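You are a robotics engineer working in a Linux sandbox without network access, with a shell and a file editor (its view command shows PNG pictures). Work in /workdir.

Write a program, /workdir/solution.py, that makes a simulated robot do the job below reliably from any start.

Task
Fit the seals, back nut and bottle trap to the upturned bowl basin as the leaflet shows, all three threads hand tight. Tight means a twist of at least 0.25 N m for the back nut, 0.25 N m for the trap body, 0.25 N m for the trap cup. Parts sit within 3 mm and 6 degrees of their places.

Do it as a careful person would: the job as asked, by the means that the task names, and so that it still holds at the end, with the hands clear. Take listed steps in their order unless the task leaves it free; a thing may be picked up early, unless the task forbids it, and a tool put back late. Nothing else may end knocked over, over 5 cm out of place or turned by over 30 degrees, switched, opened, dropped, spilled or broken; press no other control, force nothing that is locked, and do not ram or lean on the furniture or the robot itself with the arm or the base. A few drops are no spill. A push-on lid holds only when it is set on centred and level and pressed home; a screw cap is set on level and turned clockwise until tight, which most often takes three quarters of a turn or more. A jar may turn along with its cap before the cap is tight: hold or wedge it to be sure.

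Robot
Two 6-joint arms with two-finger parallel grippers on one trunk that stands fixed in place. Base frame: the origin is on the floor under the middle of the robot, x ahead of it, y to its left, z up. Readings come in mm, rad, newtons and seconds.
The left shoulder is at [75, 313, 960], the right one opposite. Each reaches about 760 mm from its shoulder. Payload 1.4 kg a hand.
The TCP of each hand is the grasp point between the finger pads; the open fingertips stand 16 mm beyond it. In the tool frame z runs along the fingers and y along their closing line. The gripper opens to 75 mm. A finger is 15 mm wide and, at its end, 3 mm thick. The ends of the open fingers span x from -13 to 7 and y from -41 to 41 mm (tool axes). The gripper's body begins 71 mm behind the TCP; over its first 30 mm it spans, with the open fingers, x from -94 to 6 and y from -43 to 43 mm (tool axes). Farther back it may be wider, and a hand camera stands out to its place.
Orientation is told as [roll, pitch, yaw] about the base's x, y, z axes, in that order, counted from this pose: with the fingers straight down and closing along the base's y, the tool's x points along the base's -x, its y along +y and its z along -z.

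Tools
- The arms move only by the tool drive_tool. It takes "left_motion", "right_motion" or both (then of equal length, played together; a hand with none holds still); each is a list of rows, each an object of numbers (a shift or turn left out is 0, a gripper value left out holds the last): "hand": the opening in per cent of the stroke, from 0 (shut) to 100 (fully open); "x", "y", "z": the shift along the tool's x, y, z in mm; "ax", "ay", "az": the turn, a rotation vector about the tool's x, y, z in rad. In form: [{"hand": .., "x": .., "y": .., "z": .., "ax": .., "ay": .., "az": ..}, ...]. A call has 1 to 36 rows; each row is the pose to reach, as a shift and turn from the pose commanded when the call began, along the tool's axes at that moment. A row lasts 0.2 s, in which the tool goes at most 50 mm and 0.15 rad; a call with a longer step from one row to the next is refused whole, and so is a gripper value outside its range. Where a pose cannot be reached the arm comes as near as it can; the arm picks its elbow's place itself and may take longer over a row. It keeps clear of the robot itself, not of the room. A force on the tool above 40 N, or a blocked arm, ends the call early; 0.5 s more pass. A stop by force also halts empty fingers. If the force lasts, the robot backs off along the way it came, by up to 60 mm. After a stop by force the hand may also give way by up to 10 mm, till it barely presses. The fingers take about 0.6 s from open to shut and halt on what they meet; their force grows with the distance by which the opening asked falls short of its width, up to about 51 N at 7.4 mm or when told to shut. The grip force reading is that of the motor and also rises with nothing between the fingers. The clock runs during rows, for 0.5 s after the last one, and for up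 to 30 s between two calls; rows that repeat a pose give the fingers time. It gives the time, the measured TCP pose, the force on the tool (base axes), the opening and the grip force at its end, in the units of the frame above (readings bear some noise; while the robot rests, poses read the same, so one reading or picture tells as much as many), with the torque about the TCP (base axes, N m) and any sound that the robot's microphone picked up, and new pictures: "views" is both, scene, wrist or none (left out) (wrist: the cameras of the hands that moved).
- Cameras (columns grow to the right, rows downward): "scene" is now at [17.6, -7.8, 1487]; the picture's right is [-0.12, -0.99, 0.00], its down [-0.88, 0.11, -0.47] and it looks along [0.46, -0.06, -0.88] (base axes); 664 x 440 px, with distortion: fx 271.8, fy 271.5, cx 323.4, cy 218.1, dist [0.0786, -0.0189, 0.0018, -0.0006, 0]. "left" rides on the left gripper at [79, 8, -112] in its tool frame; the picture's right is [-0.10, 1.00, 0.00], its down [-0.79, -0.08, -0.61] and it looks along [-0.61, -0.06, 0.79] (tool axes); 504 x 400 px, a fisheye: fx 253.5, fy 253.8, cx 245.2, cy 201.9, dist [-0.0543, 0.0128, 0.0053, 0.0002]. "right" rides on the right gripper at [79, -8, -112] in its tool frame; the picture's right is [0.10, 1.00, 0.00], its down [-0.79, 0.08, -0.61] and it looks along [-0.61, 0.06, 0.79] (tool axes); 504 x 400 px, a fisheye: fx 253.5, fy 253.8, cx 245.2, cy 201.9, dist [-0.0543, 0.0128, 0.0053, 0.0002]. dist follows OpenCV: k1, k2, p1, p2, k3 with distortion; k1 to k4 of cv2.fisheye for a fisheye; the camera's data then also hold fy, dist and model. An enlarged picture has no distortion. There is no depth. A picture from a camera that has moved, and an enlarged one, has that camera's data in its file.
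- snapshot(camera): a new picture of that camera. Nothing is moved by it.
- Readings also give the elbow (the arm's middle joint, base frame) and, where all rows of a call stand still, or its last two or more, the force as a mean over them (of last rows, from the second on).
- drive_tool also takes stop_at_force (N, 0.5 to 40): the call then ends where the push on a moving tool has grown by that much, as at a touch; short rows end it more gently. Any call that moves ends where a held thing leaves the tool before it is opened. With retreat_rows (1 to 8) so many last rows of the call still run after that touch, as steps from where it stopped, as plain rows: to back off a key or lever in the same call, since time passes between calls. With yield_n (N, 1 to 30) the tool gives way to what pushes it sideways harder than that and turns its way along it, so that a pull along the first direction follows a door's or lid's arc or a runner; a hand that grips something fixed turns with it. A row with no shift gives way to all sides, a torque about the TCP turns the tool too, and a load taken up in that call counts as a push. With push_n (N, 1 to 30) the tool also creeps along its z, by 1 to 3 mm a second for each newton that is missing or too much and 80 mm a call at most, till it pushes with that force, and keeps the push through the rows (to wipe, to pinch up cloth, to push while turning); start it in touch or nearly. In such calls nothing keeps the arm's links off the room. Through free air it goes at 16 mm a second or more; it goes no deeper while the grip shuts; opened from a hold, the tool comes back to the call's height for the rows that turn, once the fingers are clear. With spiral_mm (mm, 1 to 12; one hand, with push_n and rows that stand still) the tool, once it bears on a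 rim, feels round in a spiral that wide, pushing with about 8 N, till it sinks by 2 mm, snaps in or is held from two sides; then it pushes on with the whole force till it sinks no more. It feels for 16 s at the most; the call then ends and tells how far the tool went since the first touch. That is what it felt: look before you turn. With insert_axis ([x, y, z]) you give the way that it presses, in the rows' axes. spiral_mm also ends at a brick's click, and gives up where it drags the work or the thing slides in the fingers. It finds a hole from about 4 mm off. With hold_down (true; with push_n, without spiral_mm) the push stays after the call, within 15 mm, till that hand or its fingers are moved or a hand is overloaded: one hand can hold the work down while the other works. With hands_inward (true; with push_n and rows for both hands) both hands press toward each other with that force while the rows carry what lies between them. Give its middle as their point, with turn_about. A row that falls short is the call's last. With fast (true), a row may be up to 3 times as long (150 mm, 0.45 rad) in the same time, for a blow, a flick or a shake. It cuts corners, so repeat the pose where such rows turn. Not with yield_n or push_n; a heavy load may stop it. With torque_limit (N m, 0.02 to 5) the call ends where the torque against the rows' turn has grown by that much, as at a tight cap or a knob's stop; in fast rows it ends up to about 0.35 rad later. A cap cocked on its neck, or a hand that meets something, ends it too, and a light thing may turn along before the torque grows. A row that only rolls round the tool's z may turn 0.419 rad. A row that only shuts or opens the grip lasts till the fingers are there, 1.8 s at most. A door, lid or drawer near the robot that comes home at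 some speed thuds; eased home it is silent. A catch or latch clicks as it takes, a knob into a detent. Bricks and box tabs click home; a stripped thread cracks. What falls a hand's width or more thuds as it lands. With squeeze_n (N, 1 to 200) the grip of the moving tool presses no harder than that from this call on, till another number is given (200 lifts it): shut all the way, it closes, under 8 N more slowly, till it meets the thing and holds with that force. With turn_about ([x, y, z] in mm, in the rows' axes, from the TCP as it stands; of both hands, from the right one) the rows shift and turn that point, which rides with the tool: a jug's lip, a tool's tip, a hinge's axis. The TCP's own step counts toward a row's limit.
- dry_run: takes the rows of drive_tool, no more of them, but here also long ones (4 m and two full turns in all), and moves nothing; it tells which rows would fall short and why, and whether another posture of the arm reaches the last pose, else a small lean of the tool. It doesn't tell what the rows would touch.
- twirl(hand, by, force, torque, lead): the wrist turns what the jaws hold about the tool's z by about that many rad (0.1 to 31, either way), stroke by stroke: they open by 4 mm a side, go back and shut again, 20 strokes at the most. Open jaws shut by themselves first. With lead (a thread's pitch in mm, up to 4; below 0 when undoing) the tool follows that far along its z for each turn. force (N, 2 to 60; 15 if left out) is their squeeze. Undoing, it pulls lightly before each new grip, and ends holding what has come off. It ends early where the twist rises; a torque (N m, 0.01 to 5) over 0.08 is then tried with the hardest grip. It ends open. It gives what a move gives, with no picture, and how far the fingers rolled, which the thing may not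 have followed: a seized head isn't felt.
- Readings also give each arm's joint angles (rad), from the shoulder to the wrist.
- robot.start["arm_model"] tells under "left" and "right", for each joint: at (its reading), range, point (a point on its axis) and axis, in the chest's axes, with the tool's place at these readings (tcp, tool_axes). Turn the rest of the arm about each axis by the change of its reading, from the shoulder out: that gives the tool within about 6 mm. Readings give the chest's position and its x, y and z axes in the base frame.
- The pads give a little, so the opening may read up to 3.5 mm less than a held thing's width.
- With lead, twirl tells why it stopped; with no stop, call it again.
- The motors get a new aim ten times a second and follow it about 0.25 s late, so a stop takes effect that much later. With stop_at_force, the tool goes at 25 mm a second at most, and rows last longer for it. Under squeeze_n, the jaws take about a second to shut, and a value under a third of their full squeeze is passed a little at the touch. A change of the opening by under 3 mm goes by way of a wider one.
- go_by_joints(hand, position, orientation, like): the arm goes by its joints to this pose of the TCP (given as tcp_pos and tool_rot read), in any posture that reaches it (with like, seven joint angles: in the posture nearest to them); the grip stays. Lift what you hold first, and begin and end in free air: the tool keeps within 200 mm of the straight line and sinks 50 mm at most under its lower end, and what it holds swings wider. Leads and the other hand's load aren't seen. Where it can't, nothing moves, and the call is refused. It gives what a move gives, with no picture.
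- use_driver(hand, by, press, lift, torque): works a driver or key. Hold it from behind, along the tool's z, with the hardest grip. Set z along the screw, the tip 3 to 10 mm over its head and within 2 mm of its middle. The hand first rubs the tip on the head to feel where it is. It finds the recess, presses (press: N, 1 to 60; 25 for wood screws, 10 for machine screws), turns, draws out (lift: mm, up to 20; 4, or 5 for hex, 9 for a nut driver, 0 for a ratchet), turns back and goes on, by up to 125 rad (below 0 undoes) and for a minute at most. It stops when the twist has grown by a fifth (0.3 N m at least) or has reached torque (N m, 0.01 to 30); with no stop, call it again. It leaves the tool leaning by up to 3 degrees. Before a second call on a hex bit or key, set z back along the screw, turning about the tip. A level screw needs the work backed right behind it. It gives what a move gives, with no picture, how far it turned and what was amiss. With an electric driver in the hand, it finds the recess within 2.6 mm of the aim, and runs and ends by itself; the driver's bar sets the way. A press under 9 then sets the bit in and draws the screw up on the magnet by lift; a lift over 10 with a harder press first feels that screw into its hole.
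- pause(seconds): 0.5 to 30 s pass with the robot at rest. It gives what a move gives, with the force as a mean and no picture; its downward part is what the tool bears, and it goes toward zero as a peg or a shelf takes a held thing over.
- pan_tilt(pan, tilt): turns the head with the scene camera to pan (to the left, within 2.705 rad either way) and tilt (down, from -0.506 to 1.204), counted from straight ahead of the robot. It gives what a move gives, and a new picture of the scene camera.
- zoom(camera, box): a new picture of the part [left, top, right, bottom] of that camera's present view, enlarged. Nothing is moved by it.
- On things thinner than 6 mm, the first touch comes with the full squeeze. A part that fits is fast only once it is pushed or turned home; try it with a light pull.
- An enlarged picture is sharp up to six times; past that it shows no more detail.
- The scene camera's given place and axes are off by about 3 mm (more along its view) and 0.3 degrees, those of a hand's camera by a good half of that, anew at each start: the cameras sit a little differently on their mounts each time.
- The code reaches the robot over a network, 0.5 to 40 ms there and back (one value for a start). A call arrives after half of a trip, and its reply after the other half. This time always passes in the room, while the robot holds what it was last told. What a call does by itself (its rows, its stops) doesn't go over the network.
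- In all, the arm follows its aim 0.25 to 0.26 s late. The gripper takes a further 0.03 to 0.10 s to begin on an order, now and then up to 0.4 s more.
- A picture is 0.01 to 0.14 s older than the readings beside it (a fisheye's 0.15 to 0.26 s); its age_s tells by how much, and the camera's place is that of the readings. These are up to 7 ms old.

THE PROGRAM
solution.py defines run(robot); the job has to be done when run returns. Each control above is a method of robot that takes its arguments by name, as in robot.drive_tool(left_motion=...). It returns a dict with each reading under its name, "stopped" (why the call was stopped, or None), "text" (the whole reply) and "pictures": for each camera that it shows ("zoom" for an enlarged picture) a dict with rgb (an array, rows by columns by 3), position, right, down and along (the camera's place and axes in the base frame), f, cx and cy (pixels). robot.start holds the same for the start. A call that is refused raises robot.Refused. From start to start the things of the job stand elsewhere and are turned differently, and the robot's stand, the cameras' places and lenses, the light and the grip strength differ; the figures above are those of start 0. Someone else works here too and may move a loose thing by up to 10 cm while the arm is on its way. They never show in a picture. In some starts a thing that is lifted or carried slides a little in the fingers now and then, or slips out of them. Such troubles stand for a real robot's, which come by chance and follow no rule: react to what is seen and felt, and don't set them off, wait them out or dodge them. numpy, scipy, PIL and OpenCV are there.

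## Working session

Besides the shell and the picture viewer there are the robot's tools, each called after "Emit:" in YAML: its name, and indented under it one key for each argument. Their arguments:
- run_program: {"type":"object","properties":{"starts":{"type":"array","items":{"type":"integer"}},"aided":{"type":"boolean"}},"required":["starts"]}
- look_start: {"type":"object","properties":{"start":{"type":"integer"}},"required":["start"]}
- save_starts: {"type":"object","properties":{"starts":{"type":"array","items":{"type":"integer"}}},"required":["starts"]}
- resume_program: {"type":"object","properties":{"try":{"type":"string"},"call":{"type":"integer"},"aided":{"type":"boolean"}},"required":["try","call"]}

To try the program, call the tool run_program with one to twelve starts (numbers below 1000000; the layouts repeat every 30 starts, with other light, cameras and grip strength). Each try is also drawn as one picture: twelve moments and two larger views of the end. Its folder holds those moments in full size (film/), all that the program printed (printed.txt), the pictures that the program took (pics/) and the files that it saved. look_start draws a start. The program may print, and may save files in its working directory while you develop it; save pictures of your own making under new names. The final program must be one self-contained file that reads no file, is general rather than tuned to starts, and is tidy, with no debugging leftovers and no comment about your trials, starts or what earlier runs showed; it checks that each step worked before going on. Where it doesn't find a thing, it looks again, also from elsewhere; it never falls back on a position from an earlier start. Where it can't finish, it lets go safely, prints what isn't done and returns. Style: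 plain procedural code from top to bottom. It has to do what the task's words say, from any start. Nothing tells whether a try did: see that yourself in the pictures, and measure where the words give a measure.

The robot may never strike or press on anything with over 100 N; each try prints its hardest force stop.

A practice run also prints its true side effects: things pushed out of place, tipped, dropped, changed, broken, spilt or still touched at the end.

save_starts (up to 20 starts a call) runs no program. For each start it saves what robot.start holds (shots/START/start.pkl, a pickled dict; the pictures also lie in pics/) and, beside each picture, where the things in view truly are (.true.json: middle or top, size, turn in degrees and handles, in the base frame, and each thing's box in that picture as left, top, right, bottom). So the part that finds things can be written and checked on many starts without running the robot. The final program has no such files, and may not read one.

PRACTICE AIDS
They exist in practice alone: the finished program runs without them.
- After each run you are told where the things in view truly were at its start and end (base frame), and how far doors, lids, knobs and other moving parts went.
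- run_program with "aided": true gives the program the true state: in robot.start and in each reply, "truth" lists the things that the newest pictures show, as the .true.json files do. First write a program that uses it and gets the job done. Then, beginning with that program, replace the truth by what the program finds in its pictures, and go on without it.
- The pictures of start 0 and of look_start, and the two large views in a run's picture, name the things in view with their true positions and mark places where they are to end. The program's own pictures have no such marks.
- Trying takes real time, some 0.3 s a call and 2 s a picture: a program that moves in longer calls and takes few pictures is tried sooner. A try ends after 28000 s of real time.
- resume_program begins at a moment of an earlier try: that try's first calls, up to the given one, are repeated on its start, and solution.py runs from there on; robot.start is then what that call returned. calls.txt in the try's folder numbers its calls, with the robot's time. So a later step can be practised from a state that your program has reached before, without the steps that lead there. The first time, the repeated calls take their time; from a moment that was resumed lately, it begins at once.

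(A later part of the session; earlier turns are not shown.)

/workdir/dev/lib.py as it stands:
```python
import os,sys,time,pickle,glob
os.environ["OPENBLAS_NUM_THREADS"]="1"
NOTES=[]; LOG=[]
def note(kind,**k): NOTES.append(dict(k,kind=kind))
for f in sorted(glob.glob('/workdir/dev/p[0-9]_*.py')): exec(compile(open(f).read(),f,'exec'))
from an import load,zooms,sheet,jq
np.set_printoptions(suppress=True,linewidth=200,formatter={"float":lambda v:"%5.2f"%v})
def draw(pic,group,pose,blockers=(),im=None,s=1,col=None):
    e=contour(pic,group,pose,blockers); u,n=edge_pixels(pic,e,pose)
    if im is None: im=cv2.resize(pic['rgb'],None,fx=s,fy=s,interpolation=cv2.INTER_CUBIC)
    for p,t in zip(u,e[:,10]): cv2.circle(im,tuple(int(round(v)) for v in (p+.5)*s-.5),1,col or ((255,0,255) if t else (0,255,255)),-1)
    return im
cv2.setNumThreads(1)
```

```bash
cd /workdir/dev; cat p8_job.tmp; cat e7.py; cat e8.py; cat k3.py
```

```text
# ---------------------------------------------------------------- handling

def travel(arm, world, goal, held=None, without=()):
    """Go to a tool pose: straight up, across by the joints at the lowest clear height, straight down."""
    start, cylinders = tool_now(arm), posts(world, without)
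    balls = hand_balls(arm["hand"], arm["opening"])
    balls[:, 3] += 1
    if held is not None:
        balls = np.vstack([balls, np.r_[apply(held, UP * 20), 36]])
    routes = []
    for height in min(start[2, 3], goal[2, 3]) + np.arange(0, 300, 20):
        first, last = (raised(pose, max(0.0, height - pose[2, 3])) for pose in (start, goal))
        ends = joints_at(arm, first), joints_at(arm, last)
        across = np.linspace(*ends, int(max(abs(ends[1] - ends[0]) / [0.07, 0.07, 0.09, 0.12, 0.12, 0.12])) + 2)
        room = min(clearance(world, arm["hand"], joints, balls, cylinders) for joints in across)
        routes.append((room, line(arm, first, 20) + [ends[0]] + list(across) + [ends[1]] + line(arm, goal, 15, last)))
        if room > 25:
            break
    return drive(arm, max(routes, key=lambda route: route[0])[1])


def park(arm, world):
    travel(arm, world, tool_for(*PARKED[arm["hand"]], 0.0))


def fingers(arm):
    return [({"tint": "plain", "opening": arm["opening"]}, tool_now(arm))]


def set_grip(arm, opening, force=None):
    options = {"squeeze_n": force} if force else {}
    return send(arm, [arm["aim"]] * 4, grip=opening, **options)


def see_stack(arm, world, picture, stack, spread, blockers=()):
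    """The basin's pose as this arm sees it, or None."""
    seen, quality, firmness = locate(picture, stack_group(world), stack, spread, spread * 0.25 * DEG,
                                     fingers(arm) + list(blockers))
    note('stack',pic=picture,seen=seen,guess=stack,q=quality,F=firmness,tool=tool_now(arm),hand=arm['hand'],opening=arm['opening'],fitted=dict(world['fitted']),blockers=[b[1] for b in blockers])
    print('  stack',gap(stack,seen)[:3],np.degrees(gap(stack,seen)[3:5]),round(quality,2))
    return (seen, firmness) if quality > 0.4 else None


def calibrate(arm, world):
    """Learn how an arm's readings err, from views of the basin."""
    top = world["basin"][:3, 3] + UP * stack_top(world)
    balls, cylinders = hand_balls(arm["hand"], 75), posts(world)
    views = [(bearing, tilt) for bearing in np.arange(-90, 91, 10) * DEG for tilt in np.arange(15, 60, 10) * DEG
             if ease(world, arm["hand"], [top + UP * 60], bearing, tilt, balls, cylinders) > 0.1]
    for index, spread in ((len(views) // 2, 24), (len(views) // 6, 12), (-1 - len(views) // 6, 10)) if views else ():
        travel(arm, world, tool_for(top + UP * 60, *views[index]))
        if spread == 24:
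            tool = tool_now(arm)
            seen, quality, _ = locate(hand_picture(arm, apply(tool, (0, 0, -3)), 56),
                                      [(finger_pair(arm["opening"]), frame())], tool, 7, 0.1 * DEG)
            print('  fingers',(inverse(tool) @ seen)[:3, 3],quality)
            if quality > 0.7:
                arm["mount"] = frame(-(inverse(tool) @ seen)[:3, 3]) @ arm["mount"]
        sight = see_stack(arm, world, hand_picture(arm, top - UP * 25, 65 + spread), world["basin"], spread)
        if sight:
            learn(arm, *sight, world["basin"][:3, 3], 1.0)


def pick(arm, world, name, bearing, tilt):
    """Take a loose part; gives its pose in the tool's axes, or None."""
    shape, (width, hold) = SHAPES[name], GRIPS[name]
    group, place = [(shape, frame())], world["loose"][name]
    set_grip(arm, 75)
    travel(arm, world, tool_for(place[:3, 3] + UP * (shape["height"] + 30), bearing, tilt))
    for spread, rise in ((14, 12), (5, None)):
        picture = hand_picture(arm, apply(place, UP * shape["height"] / 2), shape["radius"] + shape["height"] / 3 + spread + 8)
        seen, quality, firmness = locate(picture, group, place, spread, 1.5 * DEG, fingers(arm), 8 * DEG if shape["flats"] else 0)
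        note('part',name=name,pic=picture,seen=seen,guess=place,q=quality,F=firmness,tool=tool_now(arm),hand=arm['hand'],opening=arm['opening'])
        print('  part',name,gap(place,seen)[:3],np.degrees(gap(place,seen)[3:]),round(quality,2))
        if quality < 0.4:
            return None
        place = learn(arm, seen, firmness, world["loose"][name][:3, 3], 2.5)
        if shape["flats"]:
            bearing += wrapped(heading(place) + 30 * DEG - bearing, 60 * DEG)
        if rise:
            drive(arm, line(arm, tool_for(place[:3, 3] + UP * (max(hold, shape["height"] - 10) + rise), bearing, tilt), 8))
    goal = tool_for(place[:3, 3] + UP * hold, bearing, tilt)
    drive(arm, line(arm, goal, 5))
    settle(arm, goal, 1.0)
    set_grip(arm, 0, 35)
    held = inverse(tool_now(arm)) @ place
    held[1, 3] = 0
    print('  grip',arm['opening'],arm['reply'][arm['hand']+'_finger_force'],gap(tool_now(arm),goal)[:3])
    if abs(arm["opening"] - width) > 5:
        return None
    del world["loose"][name]
    drive(arm, line(arm, raised(tool_now(arm), 30), 8))
    return see_held(arm, name, held, hand_picture(arm, apply(tool_now(arm) @ held, UP * shape["height"] / 2), 48), 5, 8 * DEG)


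def see_held(arm, name, held, picture, spread, slant, blockers=()):
    tool = tool_now(arm)
    seen, quality, firmness = locate(picture, [(SHAPES[name], frame())], tool @ held, spread, slant, fingers(arm) + list(blockers))
    note('held',name=name,pic=picture,seen=seen,guess=tool@held,q=quality,F=firmness,tool=tool,hand=arm['hand'],opening=arm['opening'])
    print('  held',gap(held,inverse(tool)@seen)[:3],np.degrees(gap(held,inverse(tool)@seen)[3:]),round(quality,2),arm['opening'])
    return inverse(tool) @ seen if quality > 0.35 else None


def carrying_pose(held, stack, height, bearing, tilt):
    """The tool pose that puts a held part on the stack's axis with its underside at a height."""
    rotation = tool_for(np.zeros(3), bearing, tilt)[:3, :3]
    rotation = turn(*np.cross(rotation @ held[:3, 2], stack[:3, 2])) @ rotation
    return frame(apply(stack, UP * height) - rotation @ held[:3, 3], rotation)


def line_up(arm, world, name, held, stack, bearing, tilt, mouth, afar):
    """Bring a held part by sight just over the mouth of the stack; gives its hold and the stack's pose."""
    shape = SHAPES[name]
    for attempt in range(0 if afar else 1, 6):
        part = tool_now(arm) @ held
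        picture = hand_picture(arm, apply(stack, UP * (mouth - 10 + shape["height"] / 3)), 58 + shape["height"] / 3)
        sight = see_stack(arm, world, picture, stack, 4 if attempt else 8, [(shape, part)])
        held = see_held(arm, name, held, picture, 3, 3 * DEG, [(s, sight[0] @ p) for s, p in stack_group(world)])
        stack = sight[0] if attempt else learn(arm, *sight, world["basin"][:3, 3], 1.2)
        joints = joints_at(arm, carrying_pose(held, stack, mouth, bearing, tilt))
        goal = frame(arm["terms"][12:15]) @ chain(arm["hand"], joints - [0, 0.42 * DEG, 0, 0, 0, 0])[0]
        miss = gap(tool_now(arm) @ held, goal @ held)
        print('  miss',miss[:3],np.degrees(miss[3:]),len(LOG))
        if length(miss[:3] * [1, 1, 0.3]) < 0.6 + 0.12 * attempt and length(miss[3:5]) < 1.5 * DEG:
            break
        if not attempt:
            drive(arm, line(arm, raised(goal, 1), 5))
        settle(arm, goal, 0.4, held[:3, 3])
    return held, stack


def dip(arm, depth):
    """Lower the hand by the shoulder alone, which keeps it on a known arc."""
    reach = length(tool_now(arm)[:2, 3] - ARM_FOOT[arm["hand"]][:2]) - SHOULDER
    return drive(arm, joints_now(arm) + np.outer([0.25, 0.5, 0.75, 1], [0, depth / reach, 0, 0, 0, 0]), free=False)


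def sink(arm, held, stack, floor, limit=3.0):
    """Lower a held part down the stack to a height, pressing up to limit (N) where it sticks; gives where it ends."""
    def height():
        return apply(inverse(stack), apply(tool_now(arm), held[:3, 3]))[2]

    rotation, press = tool_now(arm)[:3, :3], 0.0
    while height() > floor + 1 and press <= limit:
        before = height()
        step = min(before - floor, 4 if press else 12)
        goal = frame(apply(tool_now(arm), held[:3, 3]) - UP * step - rotation @ held[:3, 3], rotation)
        drive(arm, line(arm, goal, 3), free=False, press=press)
        print('    sink',press,round(before,1),round(height(),1))
        press = 0.0 if before - height() > 0.45 * step else press + 1.0
    return height()


def put_on(arm, world, name, held, bearing, tilt, floor):
    """Thread a held part onto the stack down to a height; gives its hold, the stack's pose and its height."""
    mouth = mouth_and_seat(world, name)[0]
    stack = world["basin"]
    travel(arm, world, carrying_pose(held, stack, mouth + 20, bearing, tilt), held)
    for attempt in range(4):
        held, stack = line_up(arm, world, name, held, stack, bearing, tilt, mouth, attempt == 0)
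        print('  truth',tr(name))
        dip(arm, 8)
        height = sink(arm, held, stack, floor)
        snap(arm,world,stack,mouth,name); print('  truth',tr(name))
        if height < mouth - 4:
            break
        drive(arm, line(arm, raised(tool_now(arm), mouth + 7 - height), 4))
    return held, stack, height


def let_go(arm, rise):
    relax(arm)
    set_grip(arm, 75)
    drive(arm, line(arm, raised(tool_now(arm), rise), 10))


def see_fitted(arm, world, name, stack, place, spread=5):
    """The stack's pose, and the placing and sureness of a part that should sit on it near place."""
    shape = SHAPES[name]
    middle = place[2, 3] + shape["height"] / 3 - 8
    picture = hand_picture(arm, apply(stack, UP * middle), 52 + shape["height"] / 3 + spread)
    whole = stack_group(world) + [(shape, place)]
    stack, quality, _ = locate(picture, whole, stack, spread, spread * 0.25 * DEG, fingers(arm), 8 * DEG)
    blockers = fingers(arm) + [(other, stack @ placing) for other, placing in whole[:-1]]
    doubt = np.array([0.3, 0.3, 5, 0.005, 0.005, 0.2])
    fits = [refine(picture, [(shape, frame())], stack @ raised(place, up), stack @ place, doubt, blockers) for up in (-3, 0, 3)]
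    seen, sureness, _ = max(fits, key=lambda fit: fit[1])
    note('fitted',name=name,pic=picture,seen=seen,stack=stack,q=sureness,tool=tool_now(arm),hand=arm['hand'],opening=arm['opening'],fitted=dict(world['fitted']))
    print('  fitted',name,(inverse(stack)@seen)[:3,3],round(np.degrees(heading(seen))),round(quality,2),round(sureness,2))
    return stack, inverse(stack) @ seen, sureness


def stroke(arm, axis, angle):
    start = tool_now(arm)
    turns = np.linspace(0, angle, int(angle / (4 * DEG)) + 2)[1:]
    return drive(arm, [joints_at(arm, raised(spun(start, axis, -a), -2.3 * a / (2 * math.pi))) for a in turns], free=False, press=0.7)
def main(robot):
    arms,world=start_up(robot)
    used=set(); last=[None]
    def use(hand):
        if last[0] not in (None,hand): park(arms[last[0]],world)
        last[0]=hand
        if hand not in used: calibrate(arms[hand],world); used.add(hand)
        return arms[hand]
    for name in ORDER:
        plan=plan_move(world,name); print('#',name,plan[:2],np.degrees(plan[2:]))
        _,hand,tilt,bearing,onto=plan; arm=use(hand)
        held=pick(arm,world,name,bearing,tilt)
        if held is None: return
        mouth,seat=mouth_and_seat(world,name)
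        floor=seat+max(0.5,2-GRIPS[name][1]) if name in ORDER[:2] else 92 if name=='back nut' else seat-20 if name in('dip tube','trap body','trap cup') else seat
        held,stack,h=put_on(arm,world,name,held,onto,tilt,floor)
        if h>mouth-4: return
        place=frame(UP*(seat if name in ORDER[:2] else h),turn(z=heading(tool_now(arm)@held)))
        let_go(arm,mouth-h+22)
        stack,place,q=see_fitted(arm,world,name,stack,place); print('  truth',tr(name))
        if name in('back nut','trap body','trap cup'):
            tip=GRIPS[name][1]+(2 if name=='back nut' else 0)
            world['fitted'][name]=place
            _,hand,tilt,hi=plan_strokes(world,name,place[2,3]+tip-4,60*DEG); print('  strokes',hand,np.degrees([tilt,hi]))
            arm=use(hand); stack=world['basin']; b=hi
            travel(arm,world,tool_for(apply(stack,UP*(stack_top(world)+20)),b,tilt))
            del world['fitted'][name]
            tight=False
            for k in range(30):
                stack,place,q=see_fitted(arm,world,name,stack,place,4 if k else 7)
                if name=='back nut': b=hi+wrapped(heading(stack@place)+30*DEG-hi+(20*DEG if k==0 else 0),60*DEG)-(20*DEG if k==0 else 0)
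                goal=tool_for(apply(stack,UP*(place[2,3]+tip)),b,tilt)
                if k==0:
                    drive(arm,line(arm,raised(goal,stack_top(world)-place[2,3]+15),8)); drive(arm,line(arm,goal,8)); continue
                settle(arm,goal,1.0); set_grip(arm,0,35)
                sweep=heading(tool_now(arm))-(hi-60*DEG); inhand=inverse(tool_now(arm))@stack@place; inhand[1,3]=0
                n=3 if (k<16 and name=='back nut') else 1
                for part in range(4//n):
                    stroke(arm,apply(tool_now(arm),inhand[:3,3]),sweep/(4//n)); r=arm['reply']
                    if n==1 and (name=='back nut' or part==3 or r[hand+'_ft_torque'][2]>.25): snap(arm,world,stack,place[2,3],'turn')
                    print('   turn',k,round(np.degrees(heading(tool_now(arm))),1),r[hand+'_ft_torque'],r[hand+'_force'],np.degrees(arm['aim']-arm['read']).round(1),tr(name)[1:3],TRUTH['bowl basin']['centre'][:2],TRUTH['bowl basin']['yaw'],arm['opening'])
                    if r[hand+'_ft_torque'][2]>.55 or abs(TRUTH['bowl basin']['yaw']+90)>8+8*ORDER.index(name)/2: tight=True; break
                place=frame(place[:3,3]*UP-UP*.38,turn(z=heading(tool_now(arm)@inhand))); stack=frame(stack[:3,3])
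                relax(arm); set_grip(arm,75)
                if tight: break
                t0=tool_now(arm); axis=apply(stack,UP*place[2,3]); t1=tool_for(apply(stack,UP*(place[2,3]+tip)),heading(t0),tilt)
                drive(arm,[joints_at(arm,spun(t1,axis,a)) for a in np.linspace(0,hi-heading(t0),10)[1:]])
            drive(arm,line(arm,raised(tool_now(arm),50),10))
            stack,place,q=see_fitted(arm,world,name,stack,place); print('  truth',tr(name))
        world['fitted'][name]=frame(place[:3,3]*UP,turn(z=heading(stack@place)))
def main(robot):
    arms={h:new_arm(robot,h) for h in ('left','right')}
    for h,a in arms.items():
        anchor_aim(a)
        p,b=PARKED[h]; drive(a,line(a,tool_for(p,b,0),45))
    world={'fitted':{},'loose':{},'ribs':0.0,'board':np.zeros((0,4))}
    t=time.process_time()
    try: survey(robot,world,ORDER)
    except RuntimeError as e: print(e)
    W=truth_world(robot); note('world',world=world,truth=W,T=dict(TRUTH))
    print('basin',gap(W['basin'],world['basin'])[:3],round(time.process_time()-t),len(LOG))
    print([ (round(length(gap(W['loose'][n],world['loose'][n])[:3]-gap(W['basin'],world['basin'])[:3]))) if n in world['loose'] else None for n in ORDER])
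from lib import *
import json
def truth(s):
    d={}
    for c in ['scene','left','right']:
        for t in json.load(open(f'../shots/{s}/pics/000_{c}.true.json'))['things']: d[t['name']]=t
    return d
B={1:(535,-150),2:(535,-200),9:(535,-200),13:(585,0),19:(535,-150),27:(535,-50)}
def tworld(s):
    T=truth(s); b=T['bowl basin']['centre'][:2] if 'bowl basin' in T else B[s]
    world={'basin':frame([*b,725]),'fitted':{},'loose':{},'fixtures':np.array([(100.0, y, 55.0, 900.0) for y in np.arange(-360, 361, 60)]),'view':None}
    for n in ORDER: world['loose'][n]=frame([*T[n]['centre'][:2],T[n]['foot_top_z'][0]],turn(z=T[n]['yaw']*DEG))
    world['ribs']=T['slip washer']['yaw']*DEG; al=turn(z=world['ribs'])[:2,:2].T
    world['board']=np.array([(*(world['loose']['stepped washer'][:2,3]+[u,v]@al),20.,734) for u in np.linspace(-102,102,9) for v in (-25,25)])
    return world
import lib; lib.bare_share=lambda v,p,r: float(p[0]>350)
if __name__=='__main__':
  for s in map(int,sys.argv[1:]):
    w=tworld(s); o=f'{s:2d} {int(w["basin"][0,3])},{int(w["basin"][1,3]):4d}'; t=time.time(); busy=None
    for n in ORDER:
        F=ways_to_fit(w,n); p=plan_move(w,n,F,busy); o+=' |'
        if p[0]<0.2:
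            try:
                r=plan_relay(w,n,F); o+=f'R{r[0][0]}{r[1]/DEG:.0f}:{ways_to_take(w,n,[r[:2]])[r[:2]][0]:.1f}>'; w['loose'][n]=frame(r[3],turn(z=r[4]+30*DEG)); p=plan_move(w,n,F,r[0])
            except RuntimeError: o+='FAIL'
        o+=f'{(p[1] or "-")[0]}{p[2]/DEG:.0f} {p[0]:.1f}'; busy=p[1]
        del w['loose'][n]; w['fitted'][n]=frame(UP*FITS[n][1])
        if n in THREADED:
            p=plan_strokes(w,n,busy); o+=f' [{p[0][0]}{p[1]/DEG:.0f},{(p[2]-p[3])/DEG:.0f}]'; busy=p[0]; w['fitted'][n][2,3]-=6.9
    print(o,round(time.time()-t),flush=True)
```

```bash
cd /workdir; ls runs; cat runs/016*/printed.txt | cut -c1-220 | grep -v '^   turn' | head -230
```

```text
003_start1
004_start1
005_start1
006_start1
006_start31
006_start61
007_start0
007_start17
007_start18
007_start20
007_start23
007_start29
007_start3
007_start7
008_start3
008_start7
009_start0
009_start3
009_start7
010_start3
010_start7
011_start7
012_start3
012_start7
013_start3
013_start7
014_start7
015_start0
015_start7
016_start0
016_start18
017_start119
017_start62
017_start66
017_start68
017_start69
017_start71
017_start72
017_start73
017_start74
017_start76
017_start85
017_start89
# thick seal (np.float64(0.9684329555807814), 'left') [ 34.   0. -40.]
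  fingers [-1.36 -0.67  1.54] 0.9697894069422078
  stack [3.99 0.07 3.18] [ 0.68 -0.96] 0.83
  stack [ 4.44 -2.57  1.73] [-0.28 -1.25] 0.81
  stack [-1.62  0.31  0.01] [0.03 0.38] 0.85
  part thick seal [-1.75 -0.8  -9.67] [-0.02  0.13  0.  ] 0.08
# thick seal (np.float64(1.020317867285293), 'right') [30. 60. 30.]
  fingers [-0.47 -0.97 -0.74] 0.9510460088840019
  stack [ 5.35 12.65 14.17] [ 2.42 -2.58] 0.9
  stack [-3.47  1.86 -0.62] [0.23 0.29] 0.88
  stack [ 1.    1.1  -0.54] [ 0.32 -0.31] 0.87
  part thick seal [-1.4   3.54  1.54] [ 0.56 -0.01  0.  ] 0.78
  part thick seal [-0.27 -0.63 -0.34] [-0.04 -0.03  0.  ] 0.8
  grip 55.5 31.7 [-0.14 -0.98 -1.06]
  held [-0.76  0.18 -0.68] [ 0.06 -0.48 -0.03] 0.81 55.5
  stack [-0.36 -0.82 -1.8 ] [-0.05  0.12] 0.85
  held [-0.04  0.14  0.09] [-0.5   0.    0.28] 0.77 55.5
  miss [ -2.53   7.12 -15.59] [ 0.23 -0.59  1.06] 24
  stack [-0.62  0.82  0.67] [0.04 0.16] 0.86
  held [ 0.04  0.06 -0.03] [-0.14  0.08  0.08] 0.72 55.5
  miss [-0.54  0.52 -0.02] [-0.6  -0.13 -0.08] 32
  stack [ 0.18 -0.51 -0.38] [-0.01  0.02] 0.87
  held [-0.02  0.    0.07] [ 0.04 -0.02 -0.02] 0.73 55.5
  miss [ 0.06 -0.33  0.68] [-0.67 -0.18 -0.16] 42
  truth ('thick seal', [536.0, 1.0, 846.0], 160.0, 0, [841.0, 851.0])
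    sink 0.0 111.8 99.8
    sink 0.0 99.8 88.7
    sink 0.0 88.7 75.3
  truth ('thick seal', [536.0, 0.0, 806.0], 160.0, 1, [801.0, 811.0])
  fitted thick seal [-0.05  0.22 75.06] 160 0.67 0.78
  truth ('thick seal', [536.0, 0.0, 804.0], 160.0, 0, [799.0, 808.0])
# slip washer (np.float64(1.2928653215775923), 'left') [ 30.  61. -30.]
  fingers [1.69 2.06 2.33] 0.9808941278811056
  stack [ 2.27 10.8  -5.85] [2.53 1.34] 0.66
  stack [ 0.02 -2.83  2.07] [-0.02  0.27] 0.58
  stack [1.6  0.74 2.09] [-0.02  0.2 ] 0.67
  part slip washer [-1.4   2.06 -2.04] [0.42 0.38 0.  ] 0.86
  part slip washer [-0.15  0.89  0.21] [ 0.11  0.07 -0.  ] 0.93
  grip 55.1 31.0 [-0.65  0.69 -0.49]
  held [ 0.46 -0.09 -0.53] [ 0.08  0.19 -0.04] 0.93 55.1
  stack [-0.08 -0.31  0.83] [-0.09  0.21] 0.54
  held [-0.08  0.01  0.19] [ 0.01 -0.16 -0.  ] 0.9 55.1
  miss [  0.12   1.61 -21.94] [0.12 0.69 0.33] 74
  stack [-1.58  0.04 -1.63] [0.23 0.42] 0.58
  held [ 0.1  -0.01 -0.27] [ 0.01  0.12 -0.01] 0.9 55.1
  miss [-0.7  -0.18 -2.16] [-0.29  0.64 -0.34] 80
  stack [ 0.33  1.1  -0.24] [-0.01  0.06] 0.55
  held [ 0.01  0.02 -0.01] [-0.01  0.01  0.  ] 0.9 55.1
  miss [ 0.09  1.13 -1.51] [ 0.08  0.27 -0.03] 91
  stack [ 0.14 -0.76  0.93] [-0.07 -0.04] 0.55
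  held [ 0.02 -0.01 -0.04] [ 0.03  0.02 -0.02] 0.89 55.1
  miss [-0.29 -0.46 -0.26] [-0.24  0.25 -0.35] 98
  truth ('slip washer', [536.0, 0.0, 845.0], -174.0, 0, [843.0, 848.0])
    sink 0.0 111.9 102.5
    sink 0.0 102.5 92.2
    sink 0.0 92.2 93.3
    sink 1.0 93.3 85.9
  truth ('slip washer', [535.0, 1.0, 813.0], -175.0, 1, [811.0, 816.0])
  fitted slip washer [ 0.16  0.04 82.86] -175 0.54 0.78
  truth ('slip washer', [535.0, 0.0, 810.0], -175.0, 0, [808.0, 812.0])
# back nut (np.float64(1.3), 'left') [ 30. 383. -30.]
  part back nut [ 0.8  -1.58 -3.32] [-0.13  0.56 -0.74] 0.9
  part back nut [-0.07 -0.38  0.21] [ 0.03  0.07 -0.02] 0.87
  grip 50.3 31.4 [ 0.51 -0.11  0.1 ]
  held [-0.63  0.    0.14] [-0.22 -0.04  0.13] 0.89 50.3
  stack [-1.32  0.92  1.82] [-0.26  0.38] 0.55
  held [ 0.15 -0.04 -0.09] [ 0.01 -0.06  0.07] 0.88 50.3
  miss [ 6.85  4.24 -9.31] [-0.94 -0.91  0.79] 122
  stack [-0.55 -0.33 -0.76] [0.18 0.04] 0.56
  held [ 0.06 -0.02 -0.2 ] [-0.07  0.21  0.07] 0.88 50.3
  miss [-0.22 -0.92 -0.07] [-0.55 -0.02 -0.06] 127
  stack [ 0.76  0.99 -0.54] [0.01 0.02] 0.57
  held [-0.01  0.01 -0.02] [ 0.08  0.04 -0.02] 0.87 50.3
  miss [ 1.44 -0.65  1.24] [-0.28 -0.56  0.17] 138
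  stack [-0.54 -0.28 -0.01] [-0.02  0.05] 0.56
  held [ 0.01  0.01 -0.01] [-0.07 -0.01 -0.05] 0.87 50.3
  miss [ 0.28 -0.59  0.96] [-0.22 -0.33  0.01] 149
  truth ('back nut', [535.0, 1.0, 848.0], 1.0, 0, [842.0, 855.0])
    sink 0.0 110.9 96.9
    sink 0.0 96.9 93.8
    sink 0.0 93.8 93.2
    sink 1.0 93.2 93.8
    sink 2.0 93.8 93.0
    sink 3.0 93.0 93.4
  truth ('back nut', [535.0, 0.0, 825.0], 0.0, 0, [819.0, 831.0])
  fitted back nut [ 0.1  -0.04 93.88] 0 0.54 0.83
  truth ('back nut', [535.0, 0.0, 825.0], 0.0, 0, [819.0, 831.0])
  strokes right [45. 60.]
  fitted back nut [ 0.05  0.01 93.97] 0 0.64 0.81
  fitted back nut [ 0.03 -0.02 93.99] 0 0.58 0.81
  fitted back nut [ 0.02  0.   93.64] -29 0.55 0.81
  fitted back nut [ 0.02 -0.01 93.27] -89 0.57 0.86
  fitted back nut [ 0.03 -0.   92.91] -149 0.56 0.85
  fitted back nut [ 0.01  0.01 92.53] 151 0.56 0.84
  fitted back nut [ 0.03 -0.01 92.15] 91 0.55 0.82
  fitted back nut [ 0.02 -0.02 91.76] 31 0.56 0.79
  fitted back nut [ 0.01 -0.01 91.38] -29 0.56 0.85
  fitted back nut [ 0.03 -0.01 90.99] -89 0.57 0.84
  fitted back nut [ 0.02 -0.01 90.61] -149 0.56 0.85
  fitted back nut [ 0.02 -0.   90.24] 150 0.57 0.85
  fitted back nut [ 0.02 -0.   89.87] 91 0.56 0.85
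  fitted back nut [ 0.01  0.01 89.5 ] 30 0.55 0.82
  fitted back nut [ 0.01 -0.   89.13] -29 0.56 0.82
  fitted back nut [ 0.01  0.   88.76] -88 0.57 0.84
  fitted back nut [ 0.01  0.01 88.4 ] -150 0.57 0.86
  fitted back nut [ 0.02  0.02 88.05] 152 0.58 0.86
  fitted back nut [ 0.03  0.01 87.71] 93 0.58 0.86
  fitted back nut [ 0.    0.02 87.32] 32 0.57 0.81
  fitted back nut [ 0.09 -0.04 87.13] -10 0.65 0.78
  truth ('back nut', [535.0, 0.0, 818.0], -10.0, 0, [812.0, 824.0])
# stepped washer (np.float64(1.3), 'left') [ 30. -49. -30.]
  part stepped washer [ 0.76 -1.21 -2.34] [ 0.35 -0.02  0.  ] 0.87
  part stepped washer [ 1.09 -0.73  0.88] [ 0.08 -0.14  0.  ] 0.82
  grip 39.1 32.1 [ 0.49  0.2  -0.28]
  held [-0.07 -0.14 -0.03] [ 0.9  -0.26 -0.53] 0.77 39.1
  stack [-0.76 -0.23  0.15] [-0.11  0.12] 0.58
  held [-0.31 -0.03  0.59] [ 0.03 -0.11 -0.02] 0.74 39.1
  miss [  1.95   5.66 -22.95] [0.13 0.36 0.68] 345
  stack [-0.18  0.31 -0.  ] [0.06 0.15] 0.55
  held [ 0.01 -0.03 -0.  ] [ 0.04  0.02 -0.03] 0.76 39.1
  miss [-0.02  0.49 -1.03] [0.18 0.38 0.1 ] 349
  truth ('stepped washer', [534.0, 0.0, 850.0], -65.0, 1, [845.0, 856.0])
    sink 0.0 112.9 109.4
    sink 0.0 109.4 110.3
    sink 1.0 110.3 108.3
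    sink 0.0 108.3 108.3
    sink 1.0 108.3 108.1
    sink 2.0 108.1 107.9
  truth ('stepped washer', [534.0, 0.0, 840.0], -65.0, 0, [835.0, 846.0])
  fitted stepped washer [ -0.05  -0.02 107.92] -62 0.53 0.93
  truth ('stepped washer', [534.0, 0.0, 837.0], -65.0, 0, [832.0, 843.0])
# trap body (np.float64(1.2511307809441587), 'right') [34. 10. 30.]
  part trap body [-0.33 -4.33  0.05] [-0.29  0.21 -0.  ] 0.76
  part trap body [-2.96 -1.49 -1.08] [-0.11  0.54 -0.  ] 0.81
  grip 45.0 32.1 [-0.04 -0.19  0.44]
  held [-0.34 -0.28  0.37] [ 0.04 -0.37 -0.03] 0.86 45.0
  stack [0.96 0.11 1.21] [0.01 0.03] 0.69
  held [0.08 0.01 0.08] [-0.08  0.06  0.05] 0.84 45.0
  miss [10.87  6.55  2.3 ] [ 1.63 -2.81  0.12] 376
  stack [ 0.58 -0.25  0.01] [ 0.08 -0.02] 0.66
  held [-0.1  -0.05  0.06] [ 0.05 -0.1  -0.04] 0.85 45.0
  miss [ 0.06 -0.27  0.18] [ 0.18  0.08 -0.11] 385
  truth ('trap body', [528.0, 1.0, 880.0], 85.0, 0, [847.0, 913.0])
    sink 0.0 110.3 110.0
    sink 1.0 110.0 110.3
    sink 2.0 110.3 109.1
    sink 3.0 109.1 109.1
  truth ('trap body', [529.0, 0.0, 871.0], 84.0, 0, [838.0, 904.0])
  fitted trap body [  0.09  -0.02 109.15] 88 0.61 0.73
  truth ('trap body', [529.0, 0.0, 871.0], 84.0, 0, [838.0, 904.0])
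  strokes right [50. 60.]
  fitted trap body [  0.01  -0.03 109.5 ] 79 0.48 0.71
  fitted trap body [  0.03  -0.04 112.07] 89 0.6 0.68
  fitted trap body [  0.     0.   111.74] 31 0.7 0.7
  fitted trap body [ -0.01   0.02 111.41] -29 0.71 0.71
  fitted trap body [  0.02  -0.01 111.07] -86 0.7 0.7
  fitted trap body [ -0.05   0.03 110.73] -143 0.7 0.69
  fitted trap body [ -0.     0.03 110.38] 157 0.7 0.7
  fitted trap body [  0.02   0.05 110.05] 99 0.7 0.71
  fitted trap body [  0.     0.05 109.71] 41 0.7 0.69
  fitted trap body [  0.     0.03 109.36] -19 0.7 0.72
  fitted trap body [ -0.06   0.04 109.03] -76 0.69 0.68
  fitted trap body [ -0.06   0.08 108.69] -134 0.7 0.69
  fitted trap body [ -0.     0.02 108.34] 167 0.71 0.72
  fitted trap body [  0.02   0.02 107.99] 109 0.71 0.7
  fitted trap body [  0.03   0.05 107.62] 50 0.71 0.73
  fitted trap body [  0.03   0.09 107.27] -9 0.72 0.74
  fitted trap body [ -0.01   0.06 106.91] -67 0.71 0.72
  fitted trap body [ -0.03   0.1  106.57] -125 0.7 0.71
  fitted trap body [  0.03   0.11 106.21] 178 0.7 0.68
  fitted trap body [  0.05   0.06 105.85] 119 0.7 0.7
  fitted trap body [  0.04   0.01 105.46] 78 0.67 0.77
  truth ('trap body', [529.0, 1.0, 864.0], 76.0, 0, [831.0, 897.0])
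# dip tube (np.float64(1.164840923369384), 'right') [38. 10. 30.]
  part dip tube [-3.06 -1.18 -1.65] [ 0.15 -0.6  -0.  ] 0.8
  part dip tube [-1.72  1.    0.44] [-0.26  0.68 -0.  ] 0.76
  grip 27.6 32.3 [-0.49 -0.64  0.1 ]
  held [-1.93  0.18  0.06] [-0.33  0.79  0.27] 0.77 27.6
  stack [0.53 2.55 0.37] [0.32 0.12] 0.7
  held [0.13 0.06 0.09] [-0.05  0.27  0.05] 0.76 27.6
  miss [  4.11  -0.46 -11.7 ] [ 0.79 -1.06 -0.69] 623
  stack [ 0.76 -2.14  0.21] [-0.06 -0.06] 0.67
  held [ 0.    0.06 -0.01] [-0.05  0.06  0.04] 0.76 27.6
  miss [ 0.53 -2.2   0.35] [ 0.05 -0.13 -0.08] 632
  stack [-0.15 -1.04 -0.32] [-0.09  0.07] 0.68
  held [-0.05 -0.02  0.01] [ 0.06 -0.08 -0.05] 0.79 27.6
  miss [-2.51 -0.63 -1.16] [0.24 0.61 0.46] 643
  stack [-0.02  0.1  -0.19] [-0.04  0.01] 0.67
  held [ 0.04  0.06 -0.01] [-0.09  0.1   0.07] 0.77 27.6
  miss [ 0.29  0.13 -0.11] [ 0.29 -0.08  0.3 ] 647
  truth ('dip tube', [533.0, -1.0, 932.0], -155.0, 1, [901.0, 964.0])
    sink 0.0 168.6 158.1
    sink 0.0 158.1 145.3
    sink 0.0 145.3 134.1
    sink 0.0 134.1 132.6
    sink 1.0 132.6 133.3
    sink 2.0 133.3 132.8
    sink 3.0 132.8 133.0
  truth ('dip tube', [535.0, 0.0, 892.0], -155.0, 1, [861.0, 923.0])
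  fitted dip tube [  0.09  -0.1  136.3 ] -158 0.62 0.61
  truth ('dip tube', [536.0, 0.0, 892.0], -155.0, 0, [861.0, 923.0])
# cup seal (np.float64(1.2022615618883175), 'left') [ 38. -29. -30.]
  part cup seal [0.19 1.04 2.15] [-0.16 -0.96  0.  ] 0.82
  part cup seal [-0.16 -0.46  0.16] [-0.16  0.01 -0.  ] 0.77
  grip 53.3 32.7 [0.66 0.14 0.64]
  held [-1.4   0.2  -1.61] [-2.34 -0.13  1.85] 0.76 53.3
  stack [-1.13 -0.7   0.34] [-0.08  0.17] 0.61
  held [ 0.1  -0.03 -0.05] [ 0.01  0.21 -0.02] 0.78 53.3
  miss [  1.42   1.32 -11.82] [-0.39 -0.87  0.3 ] 673
  stack [0.41 0.23 0.46] [ 0.   -0.01] 0.66
  held [ 0.09  0.02 -0.19] [-0.02  0.08  0.01] 0.75 53.3
  miss [-1.35  1.3  -1.21] [-0.05  0.13  0.04] 685
  stack [-0.54  1.68 -0.67] [0.1  0.15] 0.67
  held [ 0.05  0.01 -0.07] [ 0.    0.01 -0.  ] 0.76 53.3
  miss [ 0.61  1.79 -0.93] [ 0.23 -0.42  0.27] 696
  stack [ 0.43 -0.01  0.76] [ 0.01 -0.07] 0.65
  held [ 0.01 -0.   -0.04] [ 0.01 -0.   -0.01] 0.76 53.3
  miss [ 0.04  0.15 -0.56] [-0.14 -0.3  -0.08] 699
  truth ('cup seal', [537.0, -2.0, 929.0], -85.0, 0, [927.0, 931.0])
    sink 0.0 195.1 183.8
    sink 0.0 183.8 173.9
    sink 0.0 173.9 172.1
    sink 1.0 172.1 171.7
    sink 2.0 171.7 172.1
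    sink 3.0 172.1 170.9
  truth ('cup seal', [538.0, -2.0, 899.0], -85.0, 1, [896.0, 901.0])
  fitted cup seal [ -0.    -0.03 167.63] -84 0.41 0.16
  truth ('cup seal', [538.0, -2.0, 893.0], -88.0, 24, [876.0, 911.0])
# trap cup (np.float64(1.1533923428324764), 'right') [42.  0. 30.]
  part trap cup [ 1.12 -1.34 -4.3 ] [ 0.4   0.24 -0.  ] 0.5
```

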